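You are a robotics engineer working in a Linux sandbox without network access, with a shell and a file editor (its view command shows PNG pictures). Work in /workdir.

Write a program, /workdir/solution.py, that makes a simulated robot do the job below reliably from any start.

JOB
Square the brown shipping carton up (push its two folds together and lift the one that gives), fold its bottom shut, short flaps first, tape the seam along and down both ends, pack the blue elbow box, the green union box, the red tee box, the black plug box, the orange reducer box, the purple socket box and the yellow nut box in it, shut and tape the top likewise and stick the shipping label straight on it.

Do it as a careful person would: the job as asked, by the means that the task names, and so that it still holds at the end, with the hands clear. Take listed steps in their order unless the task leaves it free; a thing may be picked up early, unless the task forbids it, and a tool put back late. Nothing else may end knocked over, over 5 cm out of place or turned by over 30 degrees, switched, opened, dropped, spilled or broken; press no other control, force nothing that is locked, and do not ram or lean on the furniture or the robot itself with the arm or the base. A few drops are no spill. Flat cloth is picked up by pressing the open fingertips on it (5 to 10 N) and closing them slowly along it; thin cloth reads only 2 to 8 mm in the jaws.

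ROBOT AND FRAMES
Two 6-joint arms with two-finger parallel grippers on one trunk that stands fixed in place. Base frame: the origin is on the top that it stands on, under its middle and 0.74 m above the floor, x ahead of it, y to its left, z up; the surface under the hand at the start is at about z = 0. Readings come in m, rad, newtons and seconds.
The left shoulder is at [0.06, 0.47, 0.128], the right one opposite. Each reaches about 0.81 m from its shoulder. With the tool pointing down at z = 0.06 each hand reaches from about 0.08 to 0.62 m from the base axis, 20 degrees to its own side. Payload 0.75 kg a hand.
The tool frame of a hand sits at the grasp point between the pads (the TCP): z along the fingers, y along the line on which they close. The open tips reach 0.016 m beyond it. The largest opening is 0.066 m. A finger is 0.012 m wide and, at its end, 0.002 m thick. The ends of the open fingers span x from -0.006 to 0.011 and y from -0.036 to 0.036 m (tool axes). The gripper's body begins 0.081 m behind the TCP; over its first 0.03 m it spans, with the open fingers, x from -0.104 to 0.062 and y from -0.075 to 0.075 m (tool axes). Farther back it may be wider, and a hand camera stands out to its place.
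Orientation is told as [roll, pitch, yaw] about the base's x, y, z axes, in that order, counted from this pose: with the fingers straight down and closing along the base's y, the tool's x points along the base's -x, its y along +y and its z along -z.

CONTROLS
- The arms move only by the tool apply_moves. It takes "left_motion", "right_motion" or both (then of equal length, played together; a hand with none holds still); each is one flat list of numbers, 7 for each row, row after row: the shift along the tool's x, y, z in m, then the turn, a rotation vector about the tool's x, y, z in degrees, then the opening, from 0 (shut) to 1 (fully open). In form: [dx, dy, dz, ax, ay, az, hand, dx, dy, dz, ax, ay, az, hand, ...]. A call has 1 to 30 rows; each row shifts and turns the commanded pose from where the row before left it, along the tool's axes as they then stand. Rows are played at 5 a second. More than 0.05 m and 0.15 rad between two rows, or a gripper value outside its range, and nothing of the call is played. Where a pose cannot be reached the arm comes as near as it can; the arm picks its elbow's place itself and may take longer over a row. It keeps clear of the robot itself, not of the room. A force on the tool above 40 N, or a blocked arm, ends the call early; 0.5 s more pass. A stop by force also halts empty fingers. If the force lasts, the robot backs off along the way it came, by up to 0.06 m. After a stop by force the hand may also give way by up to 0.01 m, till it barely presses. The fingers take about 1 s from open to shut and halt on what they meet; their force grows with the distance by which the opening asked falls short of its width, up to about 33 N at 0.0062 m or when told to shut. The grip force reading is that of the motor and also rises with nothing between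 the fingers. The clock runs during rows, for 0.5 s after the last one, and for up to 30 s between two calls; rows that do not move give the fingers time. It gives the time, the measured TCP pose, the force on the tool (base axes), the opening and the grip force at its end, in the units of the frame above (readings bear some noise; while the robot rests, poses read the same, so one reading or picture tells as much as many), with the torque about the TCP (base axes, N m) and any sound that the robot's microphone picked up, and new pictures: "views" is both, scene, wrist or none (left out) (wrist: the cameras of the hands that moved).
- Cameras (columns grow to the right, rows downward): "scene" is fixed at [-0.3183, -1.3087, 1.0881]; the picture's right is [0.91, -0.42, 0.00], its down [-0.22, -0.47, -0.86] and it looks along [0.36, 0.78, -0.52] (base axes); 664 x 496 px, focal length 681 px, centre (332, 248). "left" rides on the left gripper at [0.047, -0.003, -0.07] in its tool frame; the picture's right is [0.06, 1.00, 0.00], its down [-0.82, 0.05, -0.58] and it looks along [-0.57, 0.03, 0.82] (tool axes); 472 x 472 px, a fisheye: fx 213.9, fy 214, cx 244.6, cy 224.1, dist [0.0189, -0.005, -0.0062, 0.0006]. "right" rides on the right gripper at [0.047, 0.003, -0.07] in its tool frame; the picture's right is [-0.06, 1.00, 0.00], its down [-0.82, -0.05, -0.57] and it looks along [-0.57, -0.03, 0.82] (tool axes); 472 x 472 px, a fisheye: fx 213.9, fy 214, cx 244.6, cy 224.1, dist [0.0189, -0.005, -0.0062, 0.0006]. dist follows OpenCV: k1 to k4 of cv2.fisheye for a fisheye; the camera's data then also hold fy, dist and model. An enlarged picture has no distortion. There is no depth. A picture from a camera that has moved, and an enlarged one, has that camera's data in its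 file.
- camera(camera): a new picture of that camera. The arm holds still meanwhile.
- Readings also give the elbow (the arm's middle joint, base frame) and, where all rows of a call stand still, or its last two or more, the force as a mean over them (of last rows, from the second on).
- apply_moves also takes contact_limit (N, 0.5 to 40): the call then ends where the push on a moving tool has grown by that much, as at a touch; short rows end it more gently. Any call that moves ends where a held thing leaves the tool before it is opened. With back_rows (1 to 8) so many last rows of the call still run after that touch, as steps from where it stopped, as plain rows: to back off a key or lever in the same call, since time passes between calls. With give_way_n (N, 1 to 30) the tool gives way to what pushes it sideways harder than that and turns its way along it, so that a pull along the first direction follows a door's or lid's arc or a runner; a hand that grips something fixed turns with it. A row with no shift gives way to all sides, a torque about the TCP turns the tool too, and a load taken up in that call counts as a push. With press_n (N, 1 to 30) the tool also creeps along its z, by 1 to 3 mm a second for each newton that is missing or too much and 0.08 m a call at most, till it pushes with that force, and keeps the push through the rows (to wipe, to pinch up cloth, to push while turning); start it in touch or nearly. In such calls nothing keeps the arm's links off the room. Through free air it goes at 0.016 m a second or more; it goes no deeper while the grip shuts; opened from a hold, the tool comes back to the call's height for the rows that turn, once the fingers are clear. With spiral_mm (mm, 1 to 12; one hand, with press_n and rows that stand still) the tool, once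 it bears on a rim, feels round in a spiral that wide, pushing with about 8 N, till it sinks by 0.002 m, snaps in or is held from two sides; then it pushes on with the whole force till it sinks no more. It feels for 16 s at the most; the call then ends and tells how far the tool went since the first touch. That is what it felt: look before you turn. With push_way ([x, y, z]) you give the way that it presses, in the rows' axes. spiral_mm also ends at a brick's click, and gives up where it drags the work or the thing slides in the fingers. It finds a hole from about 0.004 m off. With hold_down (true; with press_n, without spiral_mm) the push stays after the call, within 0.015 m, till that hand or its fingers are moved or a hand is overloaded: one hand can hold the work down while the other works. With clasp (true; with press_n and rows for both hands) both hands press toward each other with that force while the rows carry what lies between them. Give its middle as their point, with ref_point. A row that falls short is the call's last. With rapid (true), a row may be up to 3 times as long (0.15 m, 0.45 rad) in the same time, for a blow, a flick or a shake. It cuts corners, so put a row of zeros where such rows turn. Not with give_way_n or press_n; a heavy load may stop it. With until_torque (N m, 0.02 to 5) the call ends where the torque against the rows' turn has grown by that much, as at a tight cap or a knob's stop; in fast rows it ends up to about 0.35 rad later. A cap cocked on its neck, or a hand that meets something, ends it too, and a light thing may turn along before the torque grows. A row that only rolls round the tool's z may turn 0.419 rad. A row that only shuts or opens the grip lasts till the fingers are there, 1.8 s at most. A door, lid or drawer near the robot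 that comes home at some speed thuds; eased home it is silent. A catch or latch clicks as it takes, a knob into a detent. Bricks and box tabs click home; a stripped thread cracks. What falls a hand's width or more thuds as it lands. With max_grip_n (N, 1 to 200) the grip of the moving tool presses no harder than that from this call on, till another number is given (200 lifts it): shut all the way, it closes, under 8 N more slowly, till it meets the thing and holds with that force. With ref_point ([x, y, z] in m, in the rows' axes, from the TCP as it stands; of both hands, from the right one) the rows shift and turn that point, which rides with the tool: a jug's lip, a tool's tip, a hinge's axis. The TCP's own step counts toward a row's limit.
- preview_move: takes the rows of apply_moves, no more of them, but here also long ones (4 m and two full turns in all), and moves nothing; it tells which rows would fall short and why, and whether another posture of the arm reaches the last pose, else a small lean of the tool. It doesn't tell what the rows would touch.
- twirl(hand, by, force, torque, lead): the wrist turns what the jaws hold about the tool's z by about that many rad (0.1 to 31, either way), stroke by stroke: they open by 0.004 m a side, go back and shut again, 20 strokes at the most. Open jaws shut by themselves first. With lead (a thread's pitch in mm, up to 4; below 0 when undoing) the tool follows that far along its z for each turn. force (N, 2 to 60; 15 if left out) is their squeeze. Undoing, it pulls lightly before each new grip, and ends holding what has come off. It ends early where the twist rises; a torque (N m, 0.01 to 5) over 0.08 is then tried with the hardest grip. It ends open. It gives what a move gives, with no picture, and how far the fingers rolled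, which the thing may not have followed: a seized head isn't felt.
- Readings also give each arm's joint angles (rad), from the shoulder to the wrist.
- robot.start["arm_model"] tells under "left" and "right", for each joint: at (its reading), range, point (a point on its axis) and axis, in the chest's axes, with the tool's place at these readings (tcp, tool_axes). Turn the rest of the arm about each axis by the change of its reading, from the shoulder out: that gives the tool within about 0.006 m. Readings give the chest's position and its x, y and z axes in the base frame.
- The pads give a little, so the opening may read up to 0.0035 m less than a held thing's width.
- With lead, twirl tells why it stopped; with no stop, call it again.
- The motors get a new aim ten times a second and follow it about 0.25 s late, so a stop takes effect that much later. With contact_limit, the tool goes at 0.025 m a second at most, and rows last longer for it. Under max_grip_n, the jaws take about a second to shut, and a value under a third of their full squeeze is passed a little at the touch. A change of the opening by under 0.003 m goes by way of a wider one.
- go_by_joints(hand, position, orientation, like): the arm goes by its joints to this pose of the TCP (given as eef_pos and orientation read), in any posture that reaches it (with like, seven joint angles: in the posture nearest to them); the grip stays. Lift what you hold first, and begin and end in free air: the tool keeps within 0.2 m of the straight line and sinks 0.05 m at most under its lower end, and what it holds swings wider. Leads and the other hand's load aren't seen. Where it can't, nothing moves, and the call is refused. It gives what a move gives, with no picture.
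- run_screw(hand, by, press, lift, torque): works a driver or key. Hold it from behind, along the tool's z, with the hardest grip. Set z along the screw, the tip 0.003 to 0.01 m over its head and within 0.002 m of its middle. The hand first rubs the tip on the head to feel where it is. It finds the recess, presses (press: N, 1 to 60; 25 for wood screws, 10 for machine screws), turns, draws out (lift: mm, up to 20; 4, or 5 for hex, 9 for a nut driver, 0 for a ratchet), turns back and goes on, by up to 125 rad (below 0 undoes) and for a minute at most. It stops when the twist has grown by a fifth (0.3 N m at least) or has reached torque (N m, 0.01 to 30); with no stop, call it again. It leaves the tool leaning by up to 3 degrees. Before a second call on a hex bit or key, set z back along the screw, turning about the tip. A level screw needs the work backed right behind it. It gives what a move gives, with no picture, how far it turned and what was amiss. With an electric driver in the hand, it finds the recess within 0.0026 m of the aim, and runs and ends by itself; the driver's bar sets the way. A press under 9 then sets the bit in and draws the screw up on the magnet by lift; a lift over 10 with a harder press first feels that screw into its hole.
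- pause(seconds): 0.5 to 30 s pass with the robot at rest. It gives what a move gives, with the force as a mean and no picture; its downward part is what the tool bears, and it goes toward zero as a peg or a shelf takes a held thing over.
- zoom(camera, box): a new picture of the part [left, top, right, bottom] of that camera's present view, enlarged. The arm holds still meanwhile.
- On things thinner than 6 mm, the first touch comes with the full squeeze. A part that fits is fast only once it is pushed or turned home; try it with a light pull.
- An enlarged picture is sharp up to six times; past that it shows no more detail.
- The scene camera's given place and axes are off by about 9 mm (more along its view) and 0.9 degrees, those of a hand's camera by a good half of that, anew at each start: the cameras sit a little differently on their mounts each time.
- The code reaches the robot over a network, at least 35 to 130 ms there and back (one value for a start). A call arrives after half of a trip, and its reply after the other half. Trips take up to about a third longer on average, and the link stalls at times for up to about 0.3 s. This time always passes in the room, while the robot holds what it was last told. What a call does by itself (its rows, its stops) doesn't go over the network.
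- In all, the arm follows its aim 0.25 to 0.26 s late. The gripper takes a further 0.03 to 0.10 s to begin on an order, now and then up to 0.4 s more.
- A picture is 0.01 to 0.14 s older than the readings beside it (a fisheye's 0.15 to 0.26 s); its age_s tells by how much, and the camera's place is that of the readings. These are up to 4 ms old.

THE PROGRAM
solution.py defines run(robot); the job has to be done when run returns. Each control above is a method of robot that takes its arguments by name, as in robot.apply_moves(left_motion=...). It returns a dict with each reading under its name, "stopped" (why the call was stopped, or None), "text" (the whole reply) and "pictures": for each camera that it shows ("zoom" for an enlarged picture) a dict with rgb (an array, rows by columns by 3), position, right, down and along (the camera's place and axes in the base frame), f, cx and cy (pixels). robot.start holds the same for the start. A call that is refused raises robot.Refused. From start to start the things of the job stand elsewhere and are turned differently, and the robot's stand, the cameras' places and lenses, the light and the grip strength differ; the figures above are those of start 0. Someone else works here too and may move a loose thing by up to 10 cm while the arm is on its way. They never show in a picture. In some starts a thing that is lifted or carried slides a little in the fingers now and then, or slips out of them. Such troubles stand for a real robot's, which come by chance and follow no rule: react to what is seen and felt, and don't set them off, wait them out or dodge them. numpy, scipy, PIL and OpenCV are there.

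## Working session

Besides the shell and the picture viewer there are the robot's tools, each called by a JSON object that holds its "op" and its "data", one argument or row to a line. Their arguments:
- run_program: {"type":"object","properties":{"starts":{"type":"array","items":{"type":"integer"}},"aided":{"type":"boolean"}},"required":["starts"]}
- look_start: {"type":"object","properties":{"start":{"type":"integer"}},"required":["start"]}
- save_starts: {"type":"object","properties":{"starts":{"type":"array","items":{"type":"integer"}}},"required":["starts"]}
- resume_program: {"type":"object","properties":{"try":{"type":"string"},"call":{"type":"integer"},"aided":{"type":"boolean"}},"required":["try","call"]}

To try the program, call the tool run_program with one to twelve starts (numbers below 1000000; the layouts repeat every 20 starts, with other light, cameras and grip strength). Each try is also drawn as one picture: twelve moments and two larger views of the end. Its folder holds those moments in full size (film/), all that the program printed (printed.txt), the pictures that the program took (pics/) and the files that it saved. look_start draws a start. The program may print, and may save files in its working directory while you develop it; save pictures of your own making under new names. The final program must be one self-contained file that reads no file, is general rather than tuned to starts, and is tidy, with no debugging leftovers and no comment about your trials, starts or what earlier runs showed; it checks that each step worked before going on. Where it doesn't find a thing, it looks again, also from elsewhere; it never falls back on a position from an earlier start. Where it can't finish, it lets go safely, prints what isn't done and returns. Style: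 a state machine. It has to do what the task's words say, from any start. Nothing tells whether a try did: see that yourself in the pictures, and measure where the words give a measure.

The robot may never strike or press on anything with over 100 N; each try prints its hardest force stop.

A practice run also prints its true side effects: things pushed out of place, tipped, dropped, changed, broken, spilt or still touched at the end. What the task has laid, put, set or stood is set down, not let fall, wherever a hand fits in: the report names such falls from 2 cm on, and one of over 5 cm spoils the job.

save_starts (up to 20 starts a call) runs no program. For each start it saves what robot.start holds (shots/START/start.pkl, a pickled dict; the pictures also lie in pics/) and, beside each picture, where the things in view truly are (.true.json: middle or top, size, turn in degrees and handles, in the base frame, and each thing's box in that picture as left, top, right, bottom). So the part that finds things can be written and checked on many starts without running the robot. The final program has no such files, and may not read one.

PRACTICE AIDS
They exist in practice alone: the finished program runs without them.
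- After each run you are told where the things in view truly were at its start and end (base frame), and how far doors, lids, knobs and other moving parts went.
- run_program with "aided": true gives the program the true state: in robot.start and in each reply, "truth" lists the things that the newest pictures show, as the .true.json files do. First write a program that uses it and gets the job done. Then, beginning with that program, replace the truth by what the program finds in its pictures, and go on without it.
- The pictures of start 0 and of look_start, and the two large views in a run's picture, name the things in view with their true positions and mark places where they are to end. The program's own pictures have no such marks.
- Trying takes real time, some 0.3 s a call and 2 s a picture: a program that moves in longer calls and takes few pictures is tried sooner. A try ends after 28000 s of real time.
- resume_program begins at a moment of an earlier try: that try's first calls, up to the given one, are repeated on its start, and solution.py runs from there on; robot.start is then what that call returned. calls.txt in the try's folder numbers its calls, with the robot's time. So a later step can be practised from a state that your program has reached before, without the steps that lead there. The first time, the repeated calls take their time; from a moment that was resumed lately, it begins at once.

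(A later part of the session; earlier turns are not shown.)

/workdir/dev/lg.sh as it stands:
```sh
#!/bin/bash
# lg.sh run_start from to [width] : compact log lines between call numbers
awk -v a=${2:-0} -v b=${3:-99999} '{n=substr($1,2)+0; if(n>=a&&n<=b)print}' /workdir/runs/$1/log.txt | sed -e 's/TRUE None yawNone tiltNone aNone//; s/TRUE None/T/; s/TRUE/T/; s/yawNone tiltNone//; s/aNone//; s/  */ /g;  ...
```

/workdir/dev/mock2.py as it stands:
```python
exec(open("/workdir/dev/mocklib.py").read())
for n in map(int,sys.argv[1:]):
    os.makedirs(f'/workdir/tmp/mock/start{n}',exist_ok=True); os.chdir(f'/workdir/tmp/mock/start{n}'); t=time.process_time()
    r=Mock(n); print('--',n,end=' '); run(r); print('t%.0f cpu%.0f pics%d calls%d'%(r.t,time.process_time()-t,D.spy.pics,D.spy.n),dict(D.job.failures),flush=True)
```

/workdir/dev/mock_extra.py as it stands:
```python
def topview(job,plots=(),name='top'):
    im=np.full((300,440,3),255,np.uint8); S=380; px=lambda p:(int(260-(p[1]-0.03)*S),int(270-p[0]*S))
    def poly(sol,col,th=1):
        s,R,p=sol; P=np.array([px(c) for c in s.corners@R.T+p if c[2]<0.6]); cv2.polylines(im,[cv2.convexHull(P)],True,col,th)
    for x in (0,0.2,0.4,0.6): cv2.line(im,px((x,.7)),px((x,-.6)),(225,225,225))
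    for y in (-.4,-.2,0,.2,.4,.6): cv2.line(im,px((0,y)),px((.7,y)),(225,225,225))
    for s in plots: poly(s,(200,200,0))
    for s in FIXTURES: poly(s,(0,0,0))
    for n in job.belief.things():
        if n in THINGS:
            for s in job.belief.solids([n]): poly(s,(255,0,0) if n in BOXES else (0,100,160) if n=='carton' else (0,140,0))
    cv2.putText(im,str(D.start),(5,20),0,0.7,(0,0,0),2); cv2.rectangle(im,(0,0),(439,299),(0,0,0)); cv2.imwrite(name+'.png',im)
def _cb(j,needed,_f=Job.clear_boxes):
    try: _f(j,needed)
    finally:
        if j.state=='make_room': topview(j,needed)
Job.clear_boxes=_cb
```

```bash
cd /workdir && dev/lg.sh 079_start7 416 9999 170 | sed -e 's/ T \[.*yaw[-0-9.]* tilt90 a90 bT90 fT90 lT90 rT90//' -e 's/ tilt90 a[0-9]*//; s/[lrfb]B90 *//g' | awk '{n=substr($1,2)+0; if(n>=450||/look|go|=====/)print}' | tail -n +14
```

```text
#442 t809 go l 0.97 [0, 0, 45, 52] q[-0.9 -0.2 2.1 -0.2 0.7 1.1] r 0.97 [1, 0, -45, 52] q[0.5 0.3 1.5 0.7 1.4 0.8]
#447 t814 look lrs 0.3s car 461/510 
#451 t830 leave l[-1 1 1] w0 r[1 -2 -1] w0 T [328 -8 52] yaw-67.0 bT-49 fT-50 lT58 rT58
#454 t830 look lrs 0.4s car 444/486 
#454 t830 carton [329 -8 53] [-66 0 0] sk93 up[-48 58 -50 56] | T [328 -8 52] yaw-67.0 bT-49 fT-50 lT58 rT58
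#454 t830 ===== fold cpu 42 pics 80 real 921
#454 t830 go l 0.97 [0, -19, 55, 16] q[-0.6 0.5 1. -0.5 1.3 0.9] r 0.96 [0, -19, 55, 16] q[1.1 -0.2 1.9 0.4 0.9 -0.7]
#458 t835 look lrs 0.3s car 348/372 
#458 t835 carton [329 -8 53] [-66 0 0] sk93 up[-48 58 -50 56] | T [328 -8 52] yaw-67.0 bT-49 fT-50 lT58 rT58
#459 t838 meet l[-1 1 -2] w0 r[1 -2 0] w0 T [328 -8 52] yaw-67.0 bT-49 fT-50 lT58 rT58
#460 t841 bend l[16 11 7] w0 r[-11 3 8] w0 T [330 -1 52] yaw-68.0 bT3 fT3 lT58 rT58
#462 t844 leave l[1 1 -2] w0 r[1 -1 1] w0 T [330 -1 52] yaw-68.0 bT-13 fT-13 lT58 rT58
#465 t844 look lrs 0.3s car 323/355 
#465 t844 carton [330 -1 53] [-69 0 0] sk91 up[-14 57 -16 57] | T [330 -1 52] yaw-68.0 bT-13 fT-13 lT58 rT58
#465 t844 ===== fold cpu 43 pics 86 real 950
#465 t844 go l 1.00 [0, -19, 55, 18] q[-0.7 0.4 1.1 -0.5 1.2 0.9] r 1.00 [0, -19, 55, 18] q[1.1 -0. 1.8 0.4 0.9 -0.7]
#469 t846 look lrs 0.3s car 267/291 
#469 t846 carton [331 -1 53] [-69 0 0] sk91 up[-14 57 -16 57] | T [330 -1 52] yaw-68.0 bT-13 fT-13 lT58 rT58
#470 t849 meet l[1 3 -2] w0 r[-1 0 0] w0 T [330 -1 52] yaw-68.0 bT-13 fT-13 lT58 rT58
#471 t851 bend l[17 13 1] w0 r[-13 2 3] w0 T [333 5 52] yaw-68.0 bT4 fT4 lT58 rT58
#473 t854 leave l[1 2 -2] w0 r[0 1 1] w0 T [332 4 52] yaw-68.0 bT-11 fT-11 lT58 rT58
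#476 t854 look lrs 0.3s car 303/335 
#476 t854 carton [333 4 53] [-69 0 0] sk91 up[-12 56 -14 57] | T [332 4 52] yaw-68.0 bT-11 fT-11 lT58 rT58
#476 t854 ===== fold cpu 45 pics 92 real 976
#476 t854 go l 1.00 [0, -19, 55, 20] q[-0.7 0.4 1.1 -0.5 1.2 0.9] r 1.00 [0, -19, 55, 20] q[1.1 -0. 1.7 0.4 0.9 -0.7]
#480 t856 look lrs 0.3s car 275/291 
#480 t856 carton [333 4 53] [-69 0 0] sk91 up[-12 57 -14 57] | T [332 4 52] yaw-68.0 bT-11 fT-11 lT58 rT58
#481 t859 meet l[1 2 -2] w0 r[-2 -1 0] w0 T [332 4 52] yaw-68.0 bT-11 fT-11 lT58 rT58
#482 t861 bend l[17 14 2] w0 r[-13 2 3] w0 T [334 10 52] yaw-68.0 bT5 fT5 lT58 rT58
#484 t864 leave l[1 2 -2] w0 r[-1 -1 1] w0 T [333 8 52] yaw-68.0 bT-10 fT-10 lT58 rT58
#487 t864 look lrs 0.3s car 304/333 
#487 t864 carton [334 8 53] [-68 0 0] sk90 up[-10 56 -12 57] | T [333 8 52] yaw-68.0 bT-10 fT-10 lT58 rT58
#487 t864 ===== fold cpu 47 pics 98 real 1005
#487 t864 go l 1.00 [0, -19, 55, 22] q[-0.7 0.4 1.1 -0.5 1.2 0.9] r 1.00 [0, -19, 55, 22] q[1. -0. 1.7 0.4 1. -0.7]
#491 t866 look lrs 0.2s car 265/281 
#491 t866 carton [334 8 53] [-68 0 0] sk90 up[-10 57 -12 57] | T [333 8 52] yaw-68.0 bT-10 fT-10 lT58 rT58
#492 t869 meet l[1 3 -3] w0 r[-1 1 0] w0 T [333 8 52] yaw-68.0 bT-10 fT-10 lT58 rT58
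#493 t872 bend l[20 15 2] w0 r[-15 2 4] w0 T [336 15 52] yaw-69.0 bT5 fT5 lT58 rT58
#495 t875 leave l[0 1 -1] w0 r[0 -1 2] w0 T [335 10 52] yaw-68.0 bT-9 fT-9 lT58 rT58
#498 t875 look lrs 0.3s car 313/338 
#498 t875 carton [335 11 53] [-69 0 0] sk90 up[-9 56 -11 57] | T [335 10 52] yaw-68.0 bT-9 fT-9 lT58 rT58
#498 t875 ===== fold cpu 48 pics 104 real 1030
#498 t875 go l 0.96 [0, 0, 38] q[-0.6 -0.1 2.1 -1. 0.6 1.8] r 0.98 [0, 0, 38] q[0.6 0.1 1.9 1. 1.2 -0.8]
#503 t881 look lrs 0.3s car 397/438 
#503 t881 carton [335 11 53] [-69 0 0] sk90 up[-9 57 -11 57] | T [335 10 52] yaw-68.0 bT-9 fT-9 lT58 rT58
#504 t882 hover l[1 3 0] w46 r[-1 -2 0] w66 T [335 10 52] yaw-68.0 bT-9 fT-9 lT58 rT58
#505 t886 short l[0 1 6] w46 r[0 -1 3] w66 T [335 10 52] yaw-68.0 bT-9 fT-9 lT93 rT96
#506 t888 brace l[8 6 4] w47 r[-3 0 3] w66 T [334 11 52] yaw-68.0 bT14 fT5 lT95 rT96
#507 t889 start r[-6 0 2] w66 T [334 11 52] yaw-68.0 bT34 fT5 lT95 rT96
#508 t893 fold r[-1 2 11] w45 T [334 11 52] yaw-68.0 bT90 fT6 lT94 rT90
#510 t898 ease r[-2 -2 0] w55 T [334 12 52] yaw-67.0 bT50 fT6 lT94 rT87
#511 t902 leave l[-1 3 -2] w46 r[-2 -2 -2] w55 T [334 11 52] yaw-67.0 bT49 fT-15 lT87 rT87
#514 t902 look lrs 0.3s car 313/337 lea 11/16 
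#514 t902 carton [334 11 53] [-67 0 0] sk91 up[48 84 -16 85] | T [334 11 52] yaw-67.0 bT49 fT-15 lT87 rT87
#514 t902 ===== fold cpu 50 pics 110 real 1108
#514 t902 go l 0.97 [0, 0, 38] q[-0.5 0.5 1.2 -0.9 1.3 2.4] r 0.94 [1, 0, 38] q[0.8 0.1 1.9 1. 1. 1. ]
#519 t910 look lrs 0.3s car 240/275 gun 11/16 lea 18/26 
#519 t910 carton [334 11 53] [-68 0 0] sk90 up[49 85 -16 85] | T [334 11 52] yaw-67.0 bT49 fT-15 lT87 rT87
#520 t913 meet l[2 4 -1] w0 r[1 -2 2] w63 T [334 11 52] yaw-67.0 bT49 fT-11 lT87 rT87
#521 t916 hook r[0 0 12] w54 T [334 12 52] yaw-67.0 bT90 fT-11 lT90 rT90
#522 t918 rise l[0 3 0] w0 T [335 12 52] yaw-67.0 bT90 fT-11 rT90
#523 t921 fold l[2 -2 13] w0 T [336 12 52] yaw-66.0 bT90 fT90 lT90 rT90
#525 t944 leave l[1 3 -3] w0 r[1 -2 0] w64 T [336 12 52] yaw-66.0 bT52 fT52 lT87 rT87
#528 t944 look lrs 0.3s car 226/245 
#528 t944 carton [335 13 53] [-66 0 0] sk90 up[52 86 52 84] | T [336 12 52] yaw-66.0 bT52 fT52 lT87 rT87
#528 t944 ===== fold cpu 52 pics 116 real 1225
#528 t944 place ('tape',) [0.33 0. -62. ] [np.float64(0.96)]
#528 t944 go l 0.86 [0, -20, 0] q[-0.7 -0.2 2.4 -1.2 0.6 1.2] r 0.98 [1, 0, 0] q[0.5 0.4 1.6 0.9 1.3 1.3]
#533 t954 look lrs 0.3s car 395/419 
#533 t954 carton [335 13 53] [-66 0 0] sk90 up[51 85 52 87] | T [335 13 52] yaw-66.0 fT52 lT87 rT87
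#534 t956 meet l[-1 3 -2] w66 r[-1 -2 0] w64 T [335 13 52] yaw-66.0 fT52 lT87 rT87
#535 t957 squeeze l[-2 7 -1] w66 r[7 -10 1] w65 T [336 13 52] yaw-66.0 fT52 lT87 rT87
#536 t958 carry l[-1 8 -8] w66 r[8 -9 -2] w64 T [332 1 52] yaw-63.0 fT52 lT87 rT87
#537 t959 down l[-1 6 1] w66 r[10 -11 5] w64 T [334 -1 52] yaw-62.0 fT52 lT87 rT87
#538 t962 leave l[1 2 0] w66 r[0 -2 2] w64 T [332 -1 52] yaw-63.0 bT52 lT87 rT87
#538 t962 go l 0.97 q[-1. -0.2 1.8 -0. 1. 0. ] r 0.96 q[1.1 -0.2 1.8 -0. 1. 0. ]
#542 t967 look lrs 0.3s car 316/334 
#542 t967 carton [334 -1 52] [-62 0 1] sk91 up[50 85 52 87] | T [333 -1 52] yaw-63.0 bT52 fT52 lT87 rT87
#542 t967 ===== take_gun cpu 56 pics 122 real 1276
#542 t967 go r 0.98 q[0.3 -0.9 2.4 -0. 1.2 0.1]
#545 t970 look rs 2.1s car 208/236 
#545 t970 carton [334 -1 52] [-62 0 1] sk90 up[50 3 52 87] | T [333 -1 52] yaw-63.0 bT52 fT52 lT87
#545 t970 go r 1.08 [-18, -80, 0] q[-0. 0.1 1.8 0.2 1.6 -2.7]
#549 t979 look rs 0.2s car 214/238 
#549 t979 carton [333 -1 53] [-62 0 1] sk90 up[50 3 52 87] | T [333 -1 52] yaw-63.0 bT52 fT52 lT87
#550 t981 down r[0 0 6] w46 T [333 -1 52] yaw-63.0 bT52 fT52 lT87
#553 t992 lift r[-1 0 1] w22 T [333 -1 52] yaw-63.0 bT52 fT52 lT87
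#553 t992 ===== tape cpu 59 pics 126 real 1322
#553 t992 go l 0.89 [0, 0, -35, 45] q[-1. 0.3 1.3 -0. 1. 0.1] r 0.93 [14] q[0.8 -0.1 2.2 0.3 -1. -0.3]
#558 t1004 look rls 3.8s car 240/260 gun 114/169[,1,0,-1] 
#558 t1004 carton [333 -1 52] [-62 0 1] sk90 up[51 78 52 87] | T [333 -1 52] yaw-63.0 bT52 fT52 lT87 rT87
#559 t1011 hold roller[169 4 60] rot[0 0 0] l[0 0 10] w40
#560 t1013 lower roller[142 -2 -40] rot[0 -9 1] r[2 0 -1] w22
#561 t1014 touch roller[127 0 -39] rot[0 -10 0] r[4 -2 -2] w22
#562 t1015 apply_moves heard: rip
#562 t1015 stick roller[127 2 -40] rot[1 -8 -2] r[6 -5 -2] w23
#563 t1018 apply_moves heard: rip
#563 t1018 climb roller[115 9 22] rot[3 -4 0] r[2 0 -3] w22
#564 t1020 apply_moves heard: rip, rip
#564 t1020 edge roller[75 8 13] rot[5 0 0] r[1 -3 11] w22
#565 t1022 aside roller[74 8 12] rot[5 0 0] l[2 3 -2] w0 T yaw-63.0 tilt90 bT90 fT90 lT90 rT90
#566 t1027 apply_moves heard: rip, rip, rip
#566 t1027 along roller[-79 9 13] rot[5 1 -1] r[3 -4 11] w22 T yaw-63.0 tilt90 bT90 fT90 lT90 rT90
#567 t1030 anchor roller[-83 2 12] rot[3 1 0] l[4 -1 18] w0 T yaw-63.0 tilt90 bT90 fT90 lT90 rT90
#568 t1033 apply_moves heard: rip
#568 t1033 over roller[-116 -3 5] rot[1 -19 0] r[3 -1 5] w22 T yaw-63.0 tilt90 bT90 fT90 lT90 rT90
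#569 t1036 tilt roller[-150 -5 -9] rot[-2 -36 1] r[1 2 -9] w22 T yaw-63.0 tilt90 bT90 fT90 lT90 rT90
#570 t1039 apply_moves STOP stopped in row 10 (right hand): the force on the tool passed its limit at 40 N ();  stopped in row 10 (right hand): the force on the tool pass
#570 t1039 TROUBLE follow:1269 < run:1585 < script_run:3221 < tape:2650 < do_tape:2979 :: a move was stopped: stopped in row 10 (right hand): the force on the tool passed
#571 t1040 meet roller[-134 -3 -41] rot[-3 -52 3] l[4 3 29] w0 T yaw-63.0 bT90 fT90 lT90 rT90
#572 t1041 apply_moves STOP stopped in row 3 (right hand): the force on the tool passed its limit at 40 N ();  stopped in row 3 (right hand): the force on the tool passed
#572 t1041 meet roller[-130 -20 -63] rot[-5 -54 4] r[0 0 0] w22 T yaw-63.0 bT90 fT90 lT90 rT90
#572 t1041 ===== return_gun cpu 64 pics 129 real 1445
#572 t1041 go l 0.97 q[-1. -0.2 1.8 -0. 1. 0. ]
#574 t1046 apply_moves STOP stopped in row 7 (right hand): the arm was blocked;  heard: snap / stopped in row 7 (right hand): the arm was blocked; 
#575 t1047 apply_moves STOP stopped in row 4 (right hand): the force on the tool passed its limit at 40 N ();  stopped in row 4 (right hand): the force on the tool passed
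#575 t1047 TROUBLE run_plan:1330 < <genexpr>:1312 < travel:1312 < rest:1624 < go:1611 < face:1634 < inspect:1646 :: an arm met something on its way
#576 t1048 apply_moves STOP stopped in row 4 (right hand): the force on the tool passed its limit at 40 N ();  stopped in row 4 (right hand): the force on the tool passed
#576 t1048 meet r[0 0 0] w22 T yaw-63.0 bT90 fT90 lT90 rT90
#576 t1048 ===== return_gun cpu 64 pics 129 real 1452
#576 t1048 go l 0.97 q[-1. -0.2 1.8 -0. 1. 0. ]
#581 t1053 look ls 1.0s car 198/252 gun 84/109[,0,-2,1] 
#581 t1053 carton [333 -1 52] [-62 0 1] sk91 up[49 80 53 87] | T [333 -1 52] yaw-63.0 bT90 fT90 lT90
#581 t1053 go r 0.21 [18, 0, -90] q[-0.2 0.4 1.8 0.5 2. 2.2]
#583 t1060 apply_moves STOP stopped in row 5 (right hand): the force on the tool passed its limit at 40 N ();  stopped in row 5 (right hand): the force on the tool passed
#584 t1060 TROUBLE run_plan:1330 < <genexpr>:1312 < travel:1312 < rest:1624 < go:1615 < prepare:1711 < put_gun_back:2564 < do_return_gun:2986 :: an arm met something on i
#585 t1062 apply_moves STOP stopped in row 3 (right hand): the force on the tool passed its limit at 40 N ();  stopped in row 3 (right hand): the force on the tool passed
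#585 t1062 meet r[0 0 0] w22 T [333 -1 52] yaw-63.0 bT90 fT90 lT90
#585 t1062 ===== return_gun cpu 67 pics 131 real 1469
#585 t1062 go l 0.98 q[-1. -0.2 1.8 -0. 1. 0. ]
#588 t1065 look ls 0.3s car 200/256 gun 85/106[,0,-2,1] 
#588 t1065 carton [333 -1 53] [-62 0 1] sk91 up[49 80 53 87] | T [333 -1 52] yaw-63.0 bT90 fT90 lT90
#588 t1065 go r 0.24 [18, 0, -90] q[-0.2 0.4 1.8 0.5 2. 2.2]
#590 t1071 apply_moves STOP stopped in row 5 (right hand): the force on the tool passed its limit at 40 N ();  stopped in row 5 (right hand): the force on the tool passed
#591 t1072 TROUBLE run_plan:1330 < <genexpr>:1312 < travel:1312 < rest:1624 < go:1615 < prepare:1711 < put_gun_back:2564 < do_return_gun:2986 :: an arm met something on i
#592 t1073 apply_moves the right forearm leant on something, up to 5 N
#592 t1073 meet r[12 1 8] w22 T [333 -1 52] yaw-63.0 bT90 fT90 lT90
#592 t1073 END cpu 69 pics 133 real 1483 {'tape (top)': 1, 'return_gun (top)': 3}
```

View /workdir/runs/079_start7/film.png

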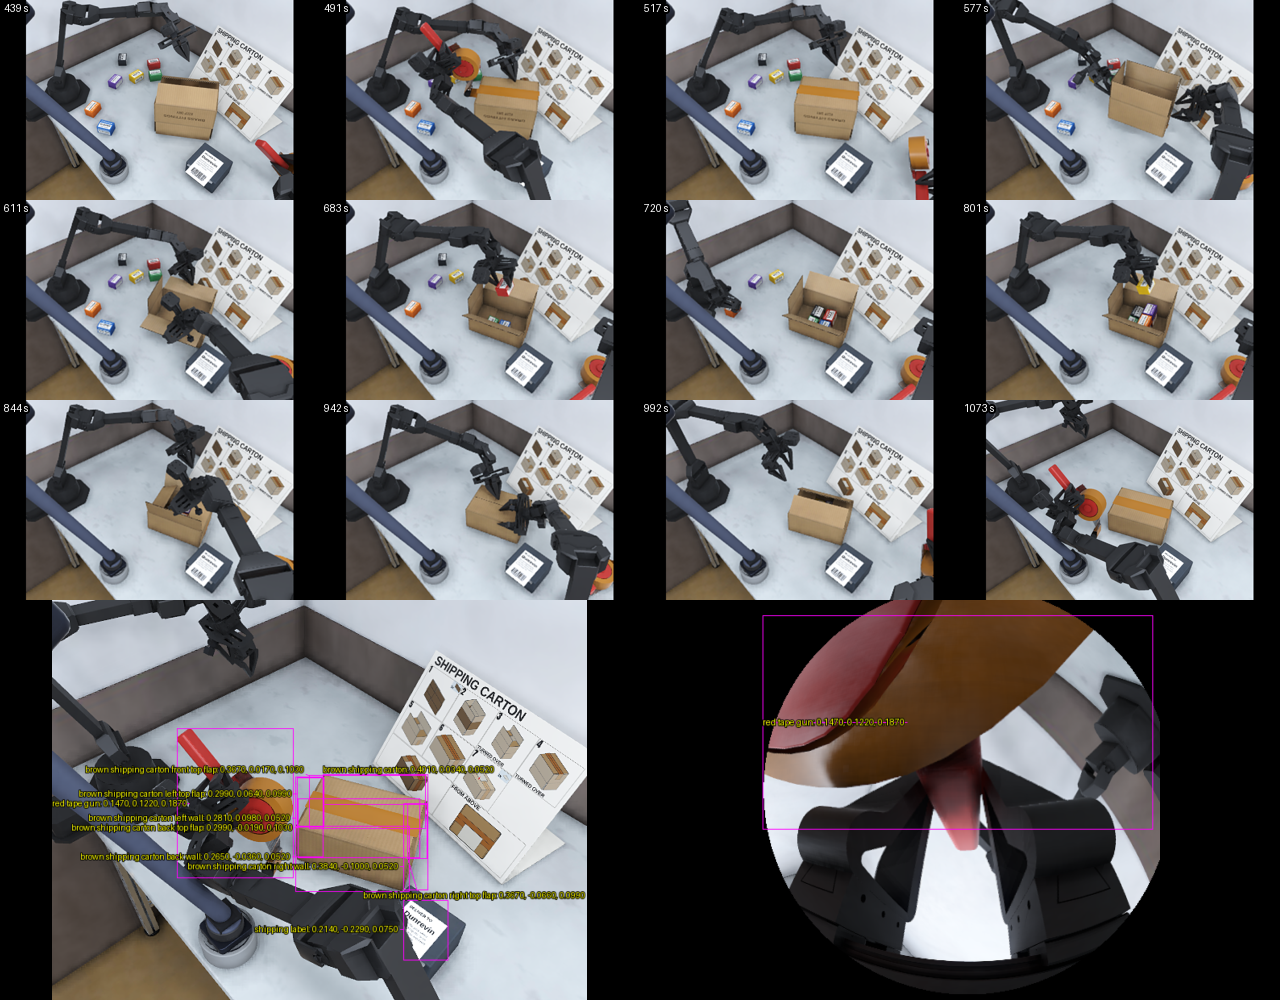

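```bash
cd /workdir && grep -n "#57[0-9]\|#58[0-9]\|#59" runs/079_start7/log.txt | grep -i "stop\|leant" | cut -c1-420 | head -4; ls runs/079_start7/*.pkl | tail -5; sed -n 568,574p runs/079_start7/calls.txt | cut -c1-300; cat dev/mocklib.py; cat src/b_arm.py
```

```text
287:#570 t1039     apply_moves STOP stopped in row 10 (right hand): the force on the tool passed its limit at 40 N (the readings are from after the stop); the commanded pose is now the measured one stopped in row 10 (right hand): the force on the tool passed its limit at 40 N (the readings are from after the stop); the commanded pose is now the measured one
288:#570 t1039 TROUBLE follow:1269 < run:1585 < script_run:3221 < tape:2650 < do_tape:2979 :: a move was stopped: stopped in row 10 (right hand): the force on the tool passed its limit at 40 N (the readings are from after the stop); the commanded pose is now the measured one
290:#572 t1041     apply_moves STOP stopped in row 3 (right hand): the force on the tool passed its limit at 40 N (the readings are from after the stop); the commanded pose is now the measured one stopped in row 3 (right hand): the force on the tool passed its limit at 40 N (the readings are from after the stop); the commanded pose is now the measured one
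294:#574 t1046     apply_moves STOP stopped in row 7 (right hand): the arm was blocked; the commanded pose is now the measured one heard: snap / stopped in row 7 (right hand): the arm was blocked; the commanded pose is now the measured one
runs/079_start7/ck_553_tape.pkl
runs/079_start7/ck_572_return_gun.pkl
runs/079_start7/ck_576_return_gun.pkl
runs/079_start7/ck_585_return_gun.pkl
runs/079_start7/ck_592_done.pkl
568 1033.1 s apply_moves
569 1036.2 s apply_moves
570 1038.8 s apply_moves
571 1040.2 s apply_moves
572 1041.3 s apply_moves
573 1043.5 s apply_moves
574 1045.6 s apply_moves
"""kinematic mock: python3 dev/mock2.py start..."""
import sys,os,glob,json,pickle
os.environ['OPENBLAS_NUM_THREADS']='1'
for _f in sorted(glob.glob('/workdir/src/[a-z]_*.py')): exec(compile(open(_f).read(),_f,'exec'))
class Refused(Exception): pass
class Mock:
    mock=1; Refused=Refused
    def __init__(s,n):
        s.number=n; s.start=pickle.load(open(f'/workdir/shots/{n}/start.pkl','rb')); s.q={h:read_joints(s.start,h) for h in HANDS}; s.cmd={h:read_pose(s.start,h) for h in HANDS}; s.o={h:0.066 for h in HANDS}; s.t=0
    def reply(s):
        r={'stopped':None,'text':'heard: rip snap' if D.job.state=='tape' else '','time_s':s.t}
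        for h in HANDS:
            q=D.job.arms.aim[h]; p,R=forward(h,q); st=as_state(p,R@FINGERS_DOWN); w=s.o[h]; fn=[f.name for f in traceback.extract_stack()]
            if w<0.001:
                held=D.job.belief.held_by(h)
                w=0.04 if held in BOXES or 'pick_box' in fn and h=='left' else 0 if held=='label' else 0.022 if held=='gun' or 'pick_gun' in fn and h=='right' else 0.003 if 'stand_up' in fn else 0
            r.update({h+'_eef_pos':p,h+'_orientation':st[[4,5,3]],h+'_width':w,h+'_contact_force':[0,-25,0],h+'_joint angles':np.insert(q*([-1,1,1,-1,1,-1] if h=='left' else 1),2,0)})
        return r
    def apply_moves(s,**k):
        for h in HANDS:
            if h+'_motion' in k:
                m=np.reshape(k[h+'_motion'],(-1,7)); assert len(m)<=30 and np.linalg.norm(m[:,:3],axis=1).max()<=0.05 and np.linalg.norm(m[:,3:6],axis=1).max()*DEG<=0.15; s.o[h]=m[-1,6]*0.066; n=len(m)
        s.t+=n*0.2+0.6; return s.reply()
    def pause(s,seconds): s.t+=seconds; return s.reply()
    def go_by_joints(s,**k): return s.reply()
class Yes(Match):
    def confirms(s,*a,**k): return True
    def tally(s,*a,**k): return 100,100
def mstudy(s,views,**k): D.spy.pics+=len(views); s.unsure.clear(); return Yes()
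def msurvey(j):
    n=D.start; T={}; rng=np.random.default_rng(n+D.cfg.get('seed',0)); b=j.belief
    for f in glob.glob(f'/workdir/shots/{n}/pics/*.true.json'): T.update({t['name']:t for t in json.load(open(f))['things']})
    for h in HANDS: b[h][:]=rng.normal(size=30)*ARM_SPREAD*0.8
    L=T['shipping label']; y=L['yaw']; b.set('feeder',[*(np.array(L['centre'])+0.026*heading(y+90))[:2],0.0365,y*DEG,0,0],JUST_FOUND)
    g=T.get('red tape gun',dict(centre=[0.4,-0.45,0.029],yaw=rng.uniform(-13,22))); b.set('gun',[*g['centre'],g['yaw']*DEG,0,0],JUST_FOUND)
    c=T[PRE]; m=np.array(c['centre'])+0.075*heading(c['yaw']); b.set('carton',lying_carton(m,c['yaw']*DEG,2*DEG),np.full(15,0.001))
    far=placed(rim(0.37,0.254,0),place_of(b['carton']))[:,0].max(); b.set('leaflet',[max(0.47,far+0.015,*[t['centre'][0]+0.05 for n_,t in T.items() if n_.endswith('box') and t['centre'][1]<0.25]),0.03,0,0,0,30*DEG],JUST_FOUND)
    for k,name in enumerate(BOXES):
        t=next((t for n_,t in T.items() if n_.startswith(name) and n_.endswith('box')),None)
        if t: b.set(name,[*t['centre'],t['yaw']*DEG,0,0],JUST_FOUND)
    for name in BOXES:
        if name not in b:
            b.set(name,[0.1,0.25,0.018,1,0,0],JUST_FOUND); b[name][[0,1,3]]=j.free_spots(name,[plot(BENCH_MIDDLE,0,0.1,0.1)])[0]*[1,1,DEG]
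    j.arms.walls[1]=[.63,.585,.635,.585,.585,.635,.635,.635,.605,.635,.635,.585,.635,.635,.635,.585,.685,.628,.635,.585][n]-0.002
    j.rest(*HANDS)
snap=lambda *a,**k:None
Eyes.look=Eyes.close_up=lambda s,*a,**k:None; Eyes.study=mstudy; Job.survey=msurvey; Job.label_on_feeder=lambda *a:False; Handwork.bear_down=lambda *a,**k:None
exec(open('/workdir/dev/mock_extra.py').read())

def setup(n,place=(0.33,0,-62),upright=False,upper=(0,0,0,0)):
    os.makedirs('/workdir/tmp/mock/x',exist_ok=True); os.chdir('/workdir/tmp/mock/x'); D.start=n; D.spy=Spy(Mock(n)); D.job=j=Job(D.spy); msurvey(j); b=j.belief
    for h in HANDS: b[h][:]=0
    b.absent.update(BOXES); j.goal_place=np.array(place,float)
    b.set('carton',np.r_[place[:2],ON_BOTTOM if upright else ON_FLAPS,place[2]*DEG,0,0,88*DEG,np.array(upper)*DEG,np.full(4,90*DEG*upright)],np.full(15,1e-3)); return j
def why(j,h,stages,ignore=(),touch=('carton',)):
    a=j.arms; names=[(n,k) for n,ps in stages.items() for k in range(len(ps))]; poses=[p for ps in stages.values() for p in ps]; room=Room(a,h,ignore,touch,other=False); out=[]
    for q in a.postures_for(h,poses[0]):
        path=[q]
        for p in poses[1:]:
            path.append(a.solve(h,p,path[-1]))
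            if path[-1] is None: break
        if path[-1] is None: out.append('lost@%s%d'%names[len(path)-1]); continue
        P=np.array(path); m=np.minimum(P-JOINT_LOW,JOINT_HIGH-P); m[:,2]=np.minimum(m[:,2],P[:,2]-0.3); m=np.column_stack([m,np.abs(P[:,4])-0.06]); i,k=np.unravel_index(m.argmin(),m.shape)
        g=room.gaps(P,np.array([p.opening or 0 for p in poses]),True); out.append('m%.2f j%d@%s%d g%d@%s%d'%(m.min(),k,*names[i],g.min()*1000,*names[g.argmin()]))
    return ' | '.join(out) or 'out of reach'
def loadck(run,name):
    n=int(run.split('start')[1]); f=sorted(glob.glob(f'/workdir/runs/{run}/ck_*{name}*.pkl'))[0]
    os.makedirs('/workdir/tmp/mock/x',exist_ok=True); os.chdir('/workdir/tmp/mock/x'); D.start=n; D.spy=Spy(Mock(n%20)); D.job=job=Job(D.spy)
    _,_,j,a,e,b,whole=pickle.load(open(f,'rb')); job.__dict__.update(j); job.arms.__dict__.update(a); job.eyes.__dict__.update(e); job.belief.__dict__.update(b); job.eyes.stowed=job.packed
    return job
def show(j):
    for n in j.belief.things():
        if n in THINGS: print(n,mm(j.belief.pose(n)[0]),(j.belief[n][3:6]/DEG).round(),end='; ')
    print('walls',j.arms.walls)
Taping.tape_cover=lambda s,v:[1,1,1]
# ---------------------------------------------------------------- arm model

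ELBOW_AT = np.array([0.0596, 0.0, 0.3])
UPPER_ARM, FOREARM, HAND_LENGTH = norm(ELBOW_AT), 0.3, 0.1997
ELBOW_BEND = np.arctan2(ELBOW_AT[0], ELBOW_AT[2])
JOINT_AXES = (2, 1, 1, 2, 1, 2)
JOINT_LOW = np.array([-3.054, -1.815, 0.035, -3.054, -1.832, -3.054])
JOINT_HIGH = np.array([3.054, 1.2217, 3.106, 3.054, 2.199, 3.054])
SHOULDER = {h: np.array([0.06, 0.47 * SIDE[h], 0.128]) for h in HANDS}
FINGERS_DOWN = np.diag([-1.0, 1.0, -1.0])
HALF_ROLL = np.diag([-1.0, -1.0, 1.0])
TIP = 0.016
FULL_OPENING = 0.066


def links(hand, q):
    """Elbow, wrist, TCP and the frame after each joint, for one posture or an array of them."""
    q = np.asarray(q, float)
    frames = [turn(2, q[..., 0])]
    for j in range(1, 6):
        frames.append(frames[-1] @ turn(JOINT_AXES[j], q[..., j]))
    elbow = SHOULDER[hand] + frames[1] @ ELBOW_AT
    wrist = elbow + FOREARM * frames[2][..., 2]
    return elbow, wrist, wrist + HAND_LENGTH * frames[5][..., 2], frames


def forward(hand, q):
    _, _, tcp, frames = links(hand, q)
    return tcp, frames[5]


def postures(hand, p, R):
    """The two postures (wrist bent either way) that give a TCP pose; none if out of reach."""
    w = p - HAND_LENGTH * R[:, 2] - SHOULDER[hand]
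    out, dist = np.hypot(w[0], w[1]), norm(w)
    if not 0.08 < dist < UPPER_ARM + FOREARM:
        return []
    bend = np.arccos((dist ** 2 - UPPER_ARM ** 2 - FOREARM ** 2) / (2 * UPPER_ARM * FOREARM))
    swing = np.arctan2(w[1], w[0])
    lift = (np.arctan2(out, w[2]) - ELBOW_BEND
            - np.arctan2(FOREARM * np.sin(bend), UPPER_ARM + FOREARM * np.cos(bend)))
    arm = [swing, lift, bend + ELBOW_BEND]
    M = (turn(2, swing) @ turn(1, lift + arm[2])).T @ R
    a, b, c = np.arctan2(M[1, 2], M[0, 2]), np.arccos(min(1, max(-1, M[2, 2]))), np.arctan2(M[2, 1], -M[2, 0])
    return [np.array(arm + [a, b, c]), np.array(arm + [wrap(a + np.pi), -b, wrap(c + np.pi)])]


def inverse(hand, p, R, near):
    return min(postures(hand, p, R), key=lambda q: np.abs(q - near).sum(), default=None)


def joint_margin(q):
    return np.minimum(q - JOINT_LOW, JOINT_HIGH - q).min(axis=-1)


def gravity_torques(hand, q, load=0.0):
    elbow, wrist, tcp, frames = links(hand, q)
    R, shoulder = frames[5], SHOULDER[hand]
    masses = [(0.8, (shoulder + elbow) / 2, 1), (0.7, (elbow + wrist) / 2, 2),
              (0.9, wrist + R @ [-0.01, 0, 0.08], 5), (load, tcp + R @ [0.07, 0, -0.03], 5)]
    torques = np.zeros(6)
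    for j, pivot in enumerate((shoulder, shoulder, elbow, wrist, wrist, wrist)):
        moment = sum(mass * (centre - pivot) for mass, centre, last in masses if last >= j)
        axis = frames[j][:, JOINT_AXES[j]]
        torques[j] = 9.81 * (moment[0] * axis[1] - moment[1] * axis[0])
    return torques


def joint_lag(torques, way):
    """How far the joints come to rest from their aim, by load and last direction of travel."""
    t = torques
    rising = np.array([-4, -4.3 + t[1], -6.5 + 0.83 * t[2], -5, -5.5 + 6 * t[4], -4.5])
    falling = np.array([4, 11.1 + 4.7 * t[1], 1.2 + 3.8 * t[2], 5, 5.8 + 6 * t[4], 4.2])
    return (rising * (1 + way) + falling * (1 - way)) / 2000


FINGER_BALLS = np.array([[0.004, 0.002, 0.010, 0.006], [0.004, 0.007, -0.008, 0.011],
                         [0.004, 0.015, -0.032, 0.018], [0.004, 0.021, -0.06, 0.023]])
BODY_BALLS = np.array([[0, 0.055, -0.1, 0.021], [0, -0.055, -0.1, 0.021], [0, 0.02, -0.104, 0.025],
                       [0, -0.02, -0.104, 0.025], [0.044, 0, -0.088, 0.019], [-0.045, 0, -0.11, 0.027],
                       [-0.079, 0, -0.108, 0.026], [0, 0, -0.148, 0.037]])
UPPER_BALLS, ARM_BALLS, FINGERS, LOAD = 3, 10, slice(10, 18), slice(26, None)


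def arm_balls(hand, q, opening, carried=()):
    """Balls (x, y, z, radius) that cover an arm, its hand and what it holds, for an array of postures."""
    elbow, wrist, tcp, frames = links(hand, np.atleast_2d(q))
    own = np.vstack([FINGER_BALLS, FINGER_BALLS * [1, -1, 1, 1], BODY_BALLS, *carried])
    apart = np.outer(np.r_[[0.5] * 4, [-0.5] * 4, np.zeros(len(own) - 8)], Y)
    local = own[:, :3] + np.reshape(opening, (-1, 1, 1)) * apart
    centres = [SHOULDER[hand] + t * frames[1][..., 2] for t in (0.09, 0.16, 0.23)]
    centres += [elbow + frames[1] @ [-0.04, side, 0] for side in (-0.022, 0.022)]
    centres += [elbow + t * (wrist - elbow) for t in np.linspace(0.12, 1, 5)]
    centres = np.concatenate([np.stack(centres, axis=1), tcp[:, None] + local @ frames[5].transpose(0, 2, 1)], axis=1)
    radii = np.r_[0.03, 0.028, 0.028, 0.04, 0.04, 0.04, 0.033, 0.033, 0.036, 0.04, own[:, 3]]
    return np.concatenate([centres, np.broadcast_to(radii[:, None], centres.shape[:2] + (1,))], axis=2)


def ball_gaps(a, b):
    """Least gap between two sets of balls, per posture."""
    gaps = np.linalg.norm(a[:, :, None, :3] - b[:, None, :, :3], axis=3) - a[:, :, None, 3] - b[:, None, :, 3]
    return gaps.min(axis=(1, 2))


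def read_pose(reply, hand):
    roll, pitch, yaw = reply[hand + "_orientation"]
    R = turn(2, yaw) @ turn(1, pitch) @ turn(0, roll) @ FINGERS_DOWN
    return np.array(reply[hand + "_eef_pos"], float), R


def read_joints(reply, hand):
    q = np.array(reply[hand + "_joint angles"], float)[[0, 1, 3, 4, 5, 6]]
    if hand == "left":
        q[[0, 3, 5]] *= -1
    return q
```

```bash
cd /workdir && ls && wc -l src/*.py && cat dev/mocklib.py && ls runs/079_start7 | head -50
```

```text
__pycache__
build.sh
dev
mk.sh
pics
runs
shots
solution.py
src
start0
tmp
   105 src/a_geometry.py
   117 src/b_arm.py
   171 src/c_things.py
   170 src/d_belief.py
   386 src/e_view.py
   404 src/f_arms.py
   204 src/g_eyes.py
   184 src/h_handwork.py
    83 src/i_survey.py
   209 src/j_boxes.py
   240 src/k_squaring.py
   212 src/l_flaps.py
   202 src/m_tape.py
   101 src/n_turning.py
    61 src/o_packing.py
    77 src/p_label.py
   162 src/y_job.py
   184 src/z_dev.py
  3272 total
"""kinematic mock: python3 dev/mock2.py start..."""
import sys,os,glob,json,pickle
os.environ['OPENBLAS_NUM_THREADS']='1'
for _f in sorted(glob.glob('/workdir/src/[a-z]_*.py')): exec(compile(open(_f).read(),_f,'exec'))
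class Refused(Exception): pass
class Mock:
    mock=1; Refused=Refused
    def __init__(s,n):
        s.number=n; s.start=pickle.load(open(f'/workdir/shots/{n}/start.pkl','rb')); s.q={h:read_joints(s.start,h) for h in HANDS}; s.cmd={h:read_pose(s.start,h) for h in HANDS}; s.o={h:0.066 for h in HANDS}; s.t=0
    def reply(s):
        r={'stopped':None,'text':'heard: rip snap' if D.job.state=='tape' else '','time_s':s.t}
        for h in HANDS:
            q=D.job.arms.aim[h]; p,R=forward(h,q); st=as_state(p,R@FINGERS_DOWN); w=s.o[h]; fn=[f.name for f in traceback.extract_stack()]
            if w<0.001:
                held=D.job.belief.held_by(h)
                w=0.04 if held in BOXES or 'pick_box' in fn and h=='left' else 0 if held=='label' else 0.022 if held=='gun' or 'pick_gun' in fn and h=='right' else 0.003 if 'stand_up' in fn else 0
            r.update({h+'_eef_pos':p,h+'_orientation':st[[4,5,3]],h+'_width':w,h+'_contact_force':[0,-25,0],h+'_joint angles':np.insert(q*([-1,1,1,-1,1,-1] if h=='left' else 1),2,0)})
        return r
    def apply_moves(s,**k):
        for h in HANDS:
            if h+'_motion' in k:
                m=np.reshape(k[h+'_motion'],(-1,7)); assert len(m)<=30 and np.linalg.norm(m[:,:3],axis=1).max()<=0.05 and np.linalg.norm(m[:,3:6],axis=1).max()*DEG<=0.15; s.o[h]=m[-1,6]*0.066; n=len(m)
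        s.t+=n*0.2+0.6; return s.reply()
    def pause(s,seconds): s.t+=seconds; return s.reply()
    def go_by_joints(s,**k): return s.reply()
class Yes(Match):
    def confirms(s,*a,**k): return True
    def tally(s,*a,**k): return 100,100
def mstudy(s,views,**k): D.spy.pics+=len(views); s.unsure.clear(); return Yes()
def msurvey(j):
    n=D.start; T={}; rng=np.random.default_rng(n+D.cfg.get('seed',0)); b=j.belief
    for f in glob.glob(f'/workdir/shots/{n}/pics/*.true.json'): T.update({t['name']:t for t in json.load(open(f))['things']})
    for h in HANDS: b[h][:]=rng.normal(size=30)*ARM_SPREAD*0.8
    L=T['shipping label']; y=L['yaw']; b.set('feeder',[*(np.array(L['centre'])+0.026*heading(y+90))[:2],0.0365,y*DEG,0,0],JUST_FOUND)
    g=T.get('red tape gun',dict(centre=[0.4,-0.45,0.029],yaw=rng.uniform(-13,22))); b.set('gun',[*g['centre'],g['yaw']*DEG,0,0],JUST_FOUND)
    c=T[PRE]; m=np.array(c['centre'])+0.075*heading(c['yaw']); b.set('carton',lying_carton(m,c['yaw']*DEG,2*DEG),np.full(15,0.001))
    far=placed(rim(0.37,0.254,0),place_of(b['carton']))[:,0].max(); b.set('leaflet',[max(0.47,far+0.015,*[t['centre'][0]+0.05 for n_,t in T.items() if n_.endswith('box') and t['centre'][1]<0.25]),0.03,0,0,0,30*DEG],JUST_FOUND)
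    for k,name in enumerate(BOXES):
        t=next((t for n_,t in T.items() if n_.startswith(name) and n_.endswith('box')),None)
        if t: b.set(name,[*t['centre'],t['yaw']*DEG,0,0],JUST_FOUND)
    for name in BOXES:
        if name not in b:
            b.set(name,[0.1,0.25,0.018,1,0,0],JUST_FOUND); b[name][[0,1,3]]=j.free_spots(name,[plot(BENCH_MIDDLE,0,0.1,0.1)])[0]*[1,1,DEG]
    j.arms.walls[1]=[.63,.585,.635,.585,.585,.635,.635,.635,.605,.635,.635,.585,.635,.635,.635,.585,.685,.628,.635,.585][n]-0.002
    j.rest(*HANDS)
snap=lambda *a,**k:None
Eyes.look=Eyes.close_up=lambda s,*a,**k:None; Eyes.study=mstudy; Job.survey=msurvey; Job.label_on_feeder=lambda *a:False; Handwork.bear_down=lambda *a,**k:None
exec(open('/workdir/dev/mock_extra.py').read())

def setup(n,place=(0.33,0,-62),upright=False,upper=(0,0,0,0)):
    os.makedirs('/workdir/tmp/mock/x',exist_ok=True); os.chdir('/workdir/tmp/mock/x'); D.start=n; D.spy=Spy(Mock(n)); D.job=j=Job(D.spy); msurvey(j); b=j.belief
    for h in HANDS: b[h][:]=0
    b.absent.update(BOXES); j.goal_place=np.array(place,float)
    b.set('carton',np.r_[place[:2],ON_BOTTOM if upright else ON_FLAPS,place[2]*DEG,0,0,88*DEG,np.array(upper)*DEG,np.full(4,90*DEG*upright)],np.full(15,1e-3)); return j
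def why(j,h,stages,ignore=(),touch=('carton',)):
    a=j.arms; names=[(n,k) for n,ps in stages.items() for k in range(len(ps))]; poses=[p for ps in stages.values() for p in ps]; room=Room(a,h,ignore,touch,other=False); out=[]
    for q in a.postures_for(h,poses[0]):
        path=[q]
        for p in poses[1:]:
            path.append(a.solve(h,p,path[-1]))
            if path[-1] is None: break
        if path[-1] is None: out.append('lost@%s%d'%names[len(path)-1]); continue
        P=np.array(path); m=np.minimum(P-JOINT_LOW,JOINT_HIGH-P); m[:,2]=np.minimum(m[:,2],P[:,2]-0.3); m=np.column_stack([m,np.abs(P[:,4])-0.06]); i,k=np.unravel_index(m.argmin(),m.shape)
        g=room.gaps(P,np.array([p.opening or 0 for p in poses]),True); out.append('m%.2f j%d@%s%d g%d@%s%d'%(m.min(),k,*names[i],g.min()*1000,*names[g.argmin()]))
    return ' | '.join(out) or 'out of reach'
def loadck(run,name):
    n=int(run.split('start')[1]); f=sorted(glob.glob(f'/workdir/runs/{run}/ck_*{name}*.pkl'))[0]
    os.makedirs('/workdir/tmp/mock/x',exist_ok=True); os.chdir('/workdir/tmp/mock/x'); D.start=n; D.spy=Spy(Mock(n%20)); D.job=job=Job(D.spy)
    _,_,j,a,e,b,whole=pickle.load(open(f,'rb')); job.__dict__.update(j); job.arms.__dict__.update(a); job.eyes.__dict__.update(e); job.belief.__dict__.update(b); job.eyes.stowed=job.packed
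    return job
def show(j):
    for n in j.belief.things():
        if n in THINGS: print(n,mm(j.belief.pose(n)[0]),(j.belief[n][3:6]/DEG).round(),end='; ')
    print('walls',j.arms.walls)
Taping.tape_cover=lambda s,v:[1,1,1]
calls.txt
ck_263_return_gun.pkl
ck_278_check_tape.pkl
ck_283_turn_over.pkl
ck_298_splay.pkl
ck_298_turn_over.pkl
ck_311_pack.pkl
ck_327_pack.pkl
ck_343_pack.pkl
ck_359_pack.pkl
ck_375_pack.pkl
ck_389_pack.pkl
ck_410_pack.pkl
ck_426_pack.pkl
ck_442_fold.pkl
ck_442_pack.pkl
ck_454_fold.pkl
ck_465_fold.pkl
ck_476_fold.pkl
ck_487_fold.pkl
ck_498_fold.pkl
ck_514_fold.pkl
ck_528_fold.pkl
ck_542_take_gun.pkl
ck_553_tape.pkl
ck_572_return_gun.pkl
ck_576_return_gun.pkl
ck_585_return_gun.pkl
ck_592_done.pkl
film
film.png
log.txt
looks
pics
printed.txt
solution.py
```

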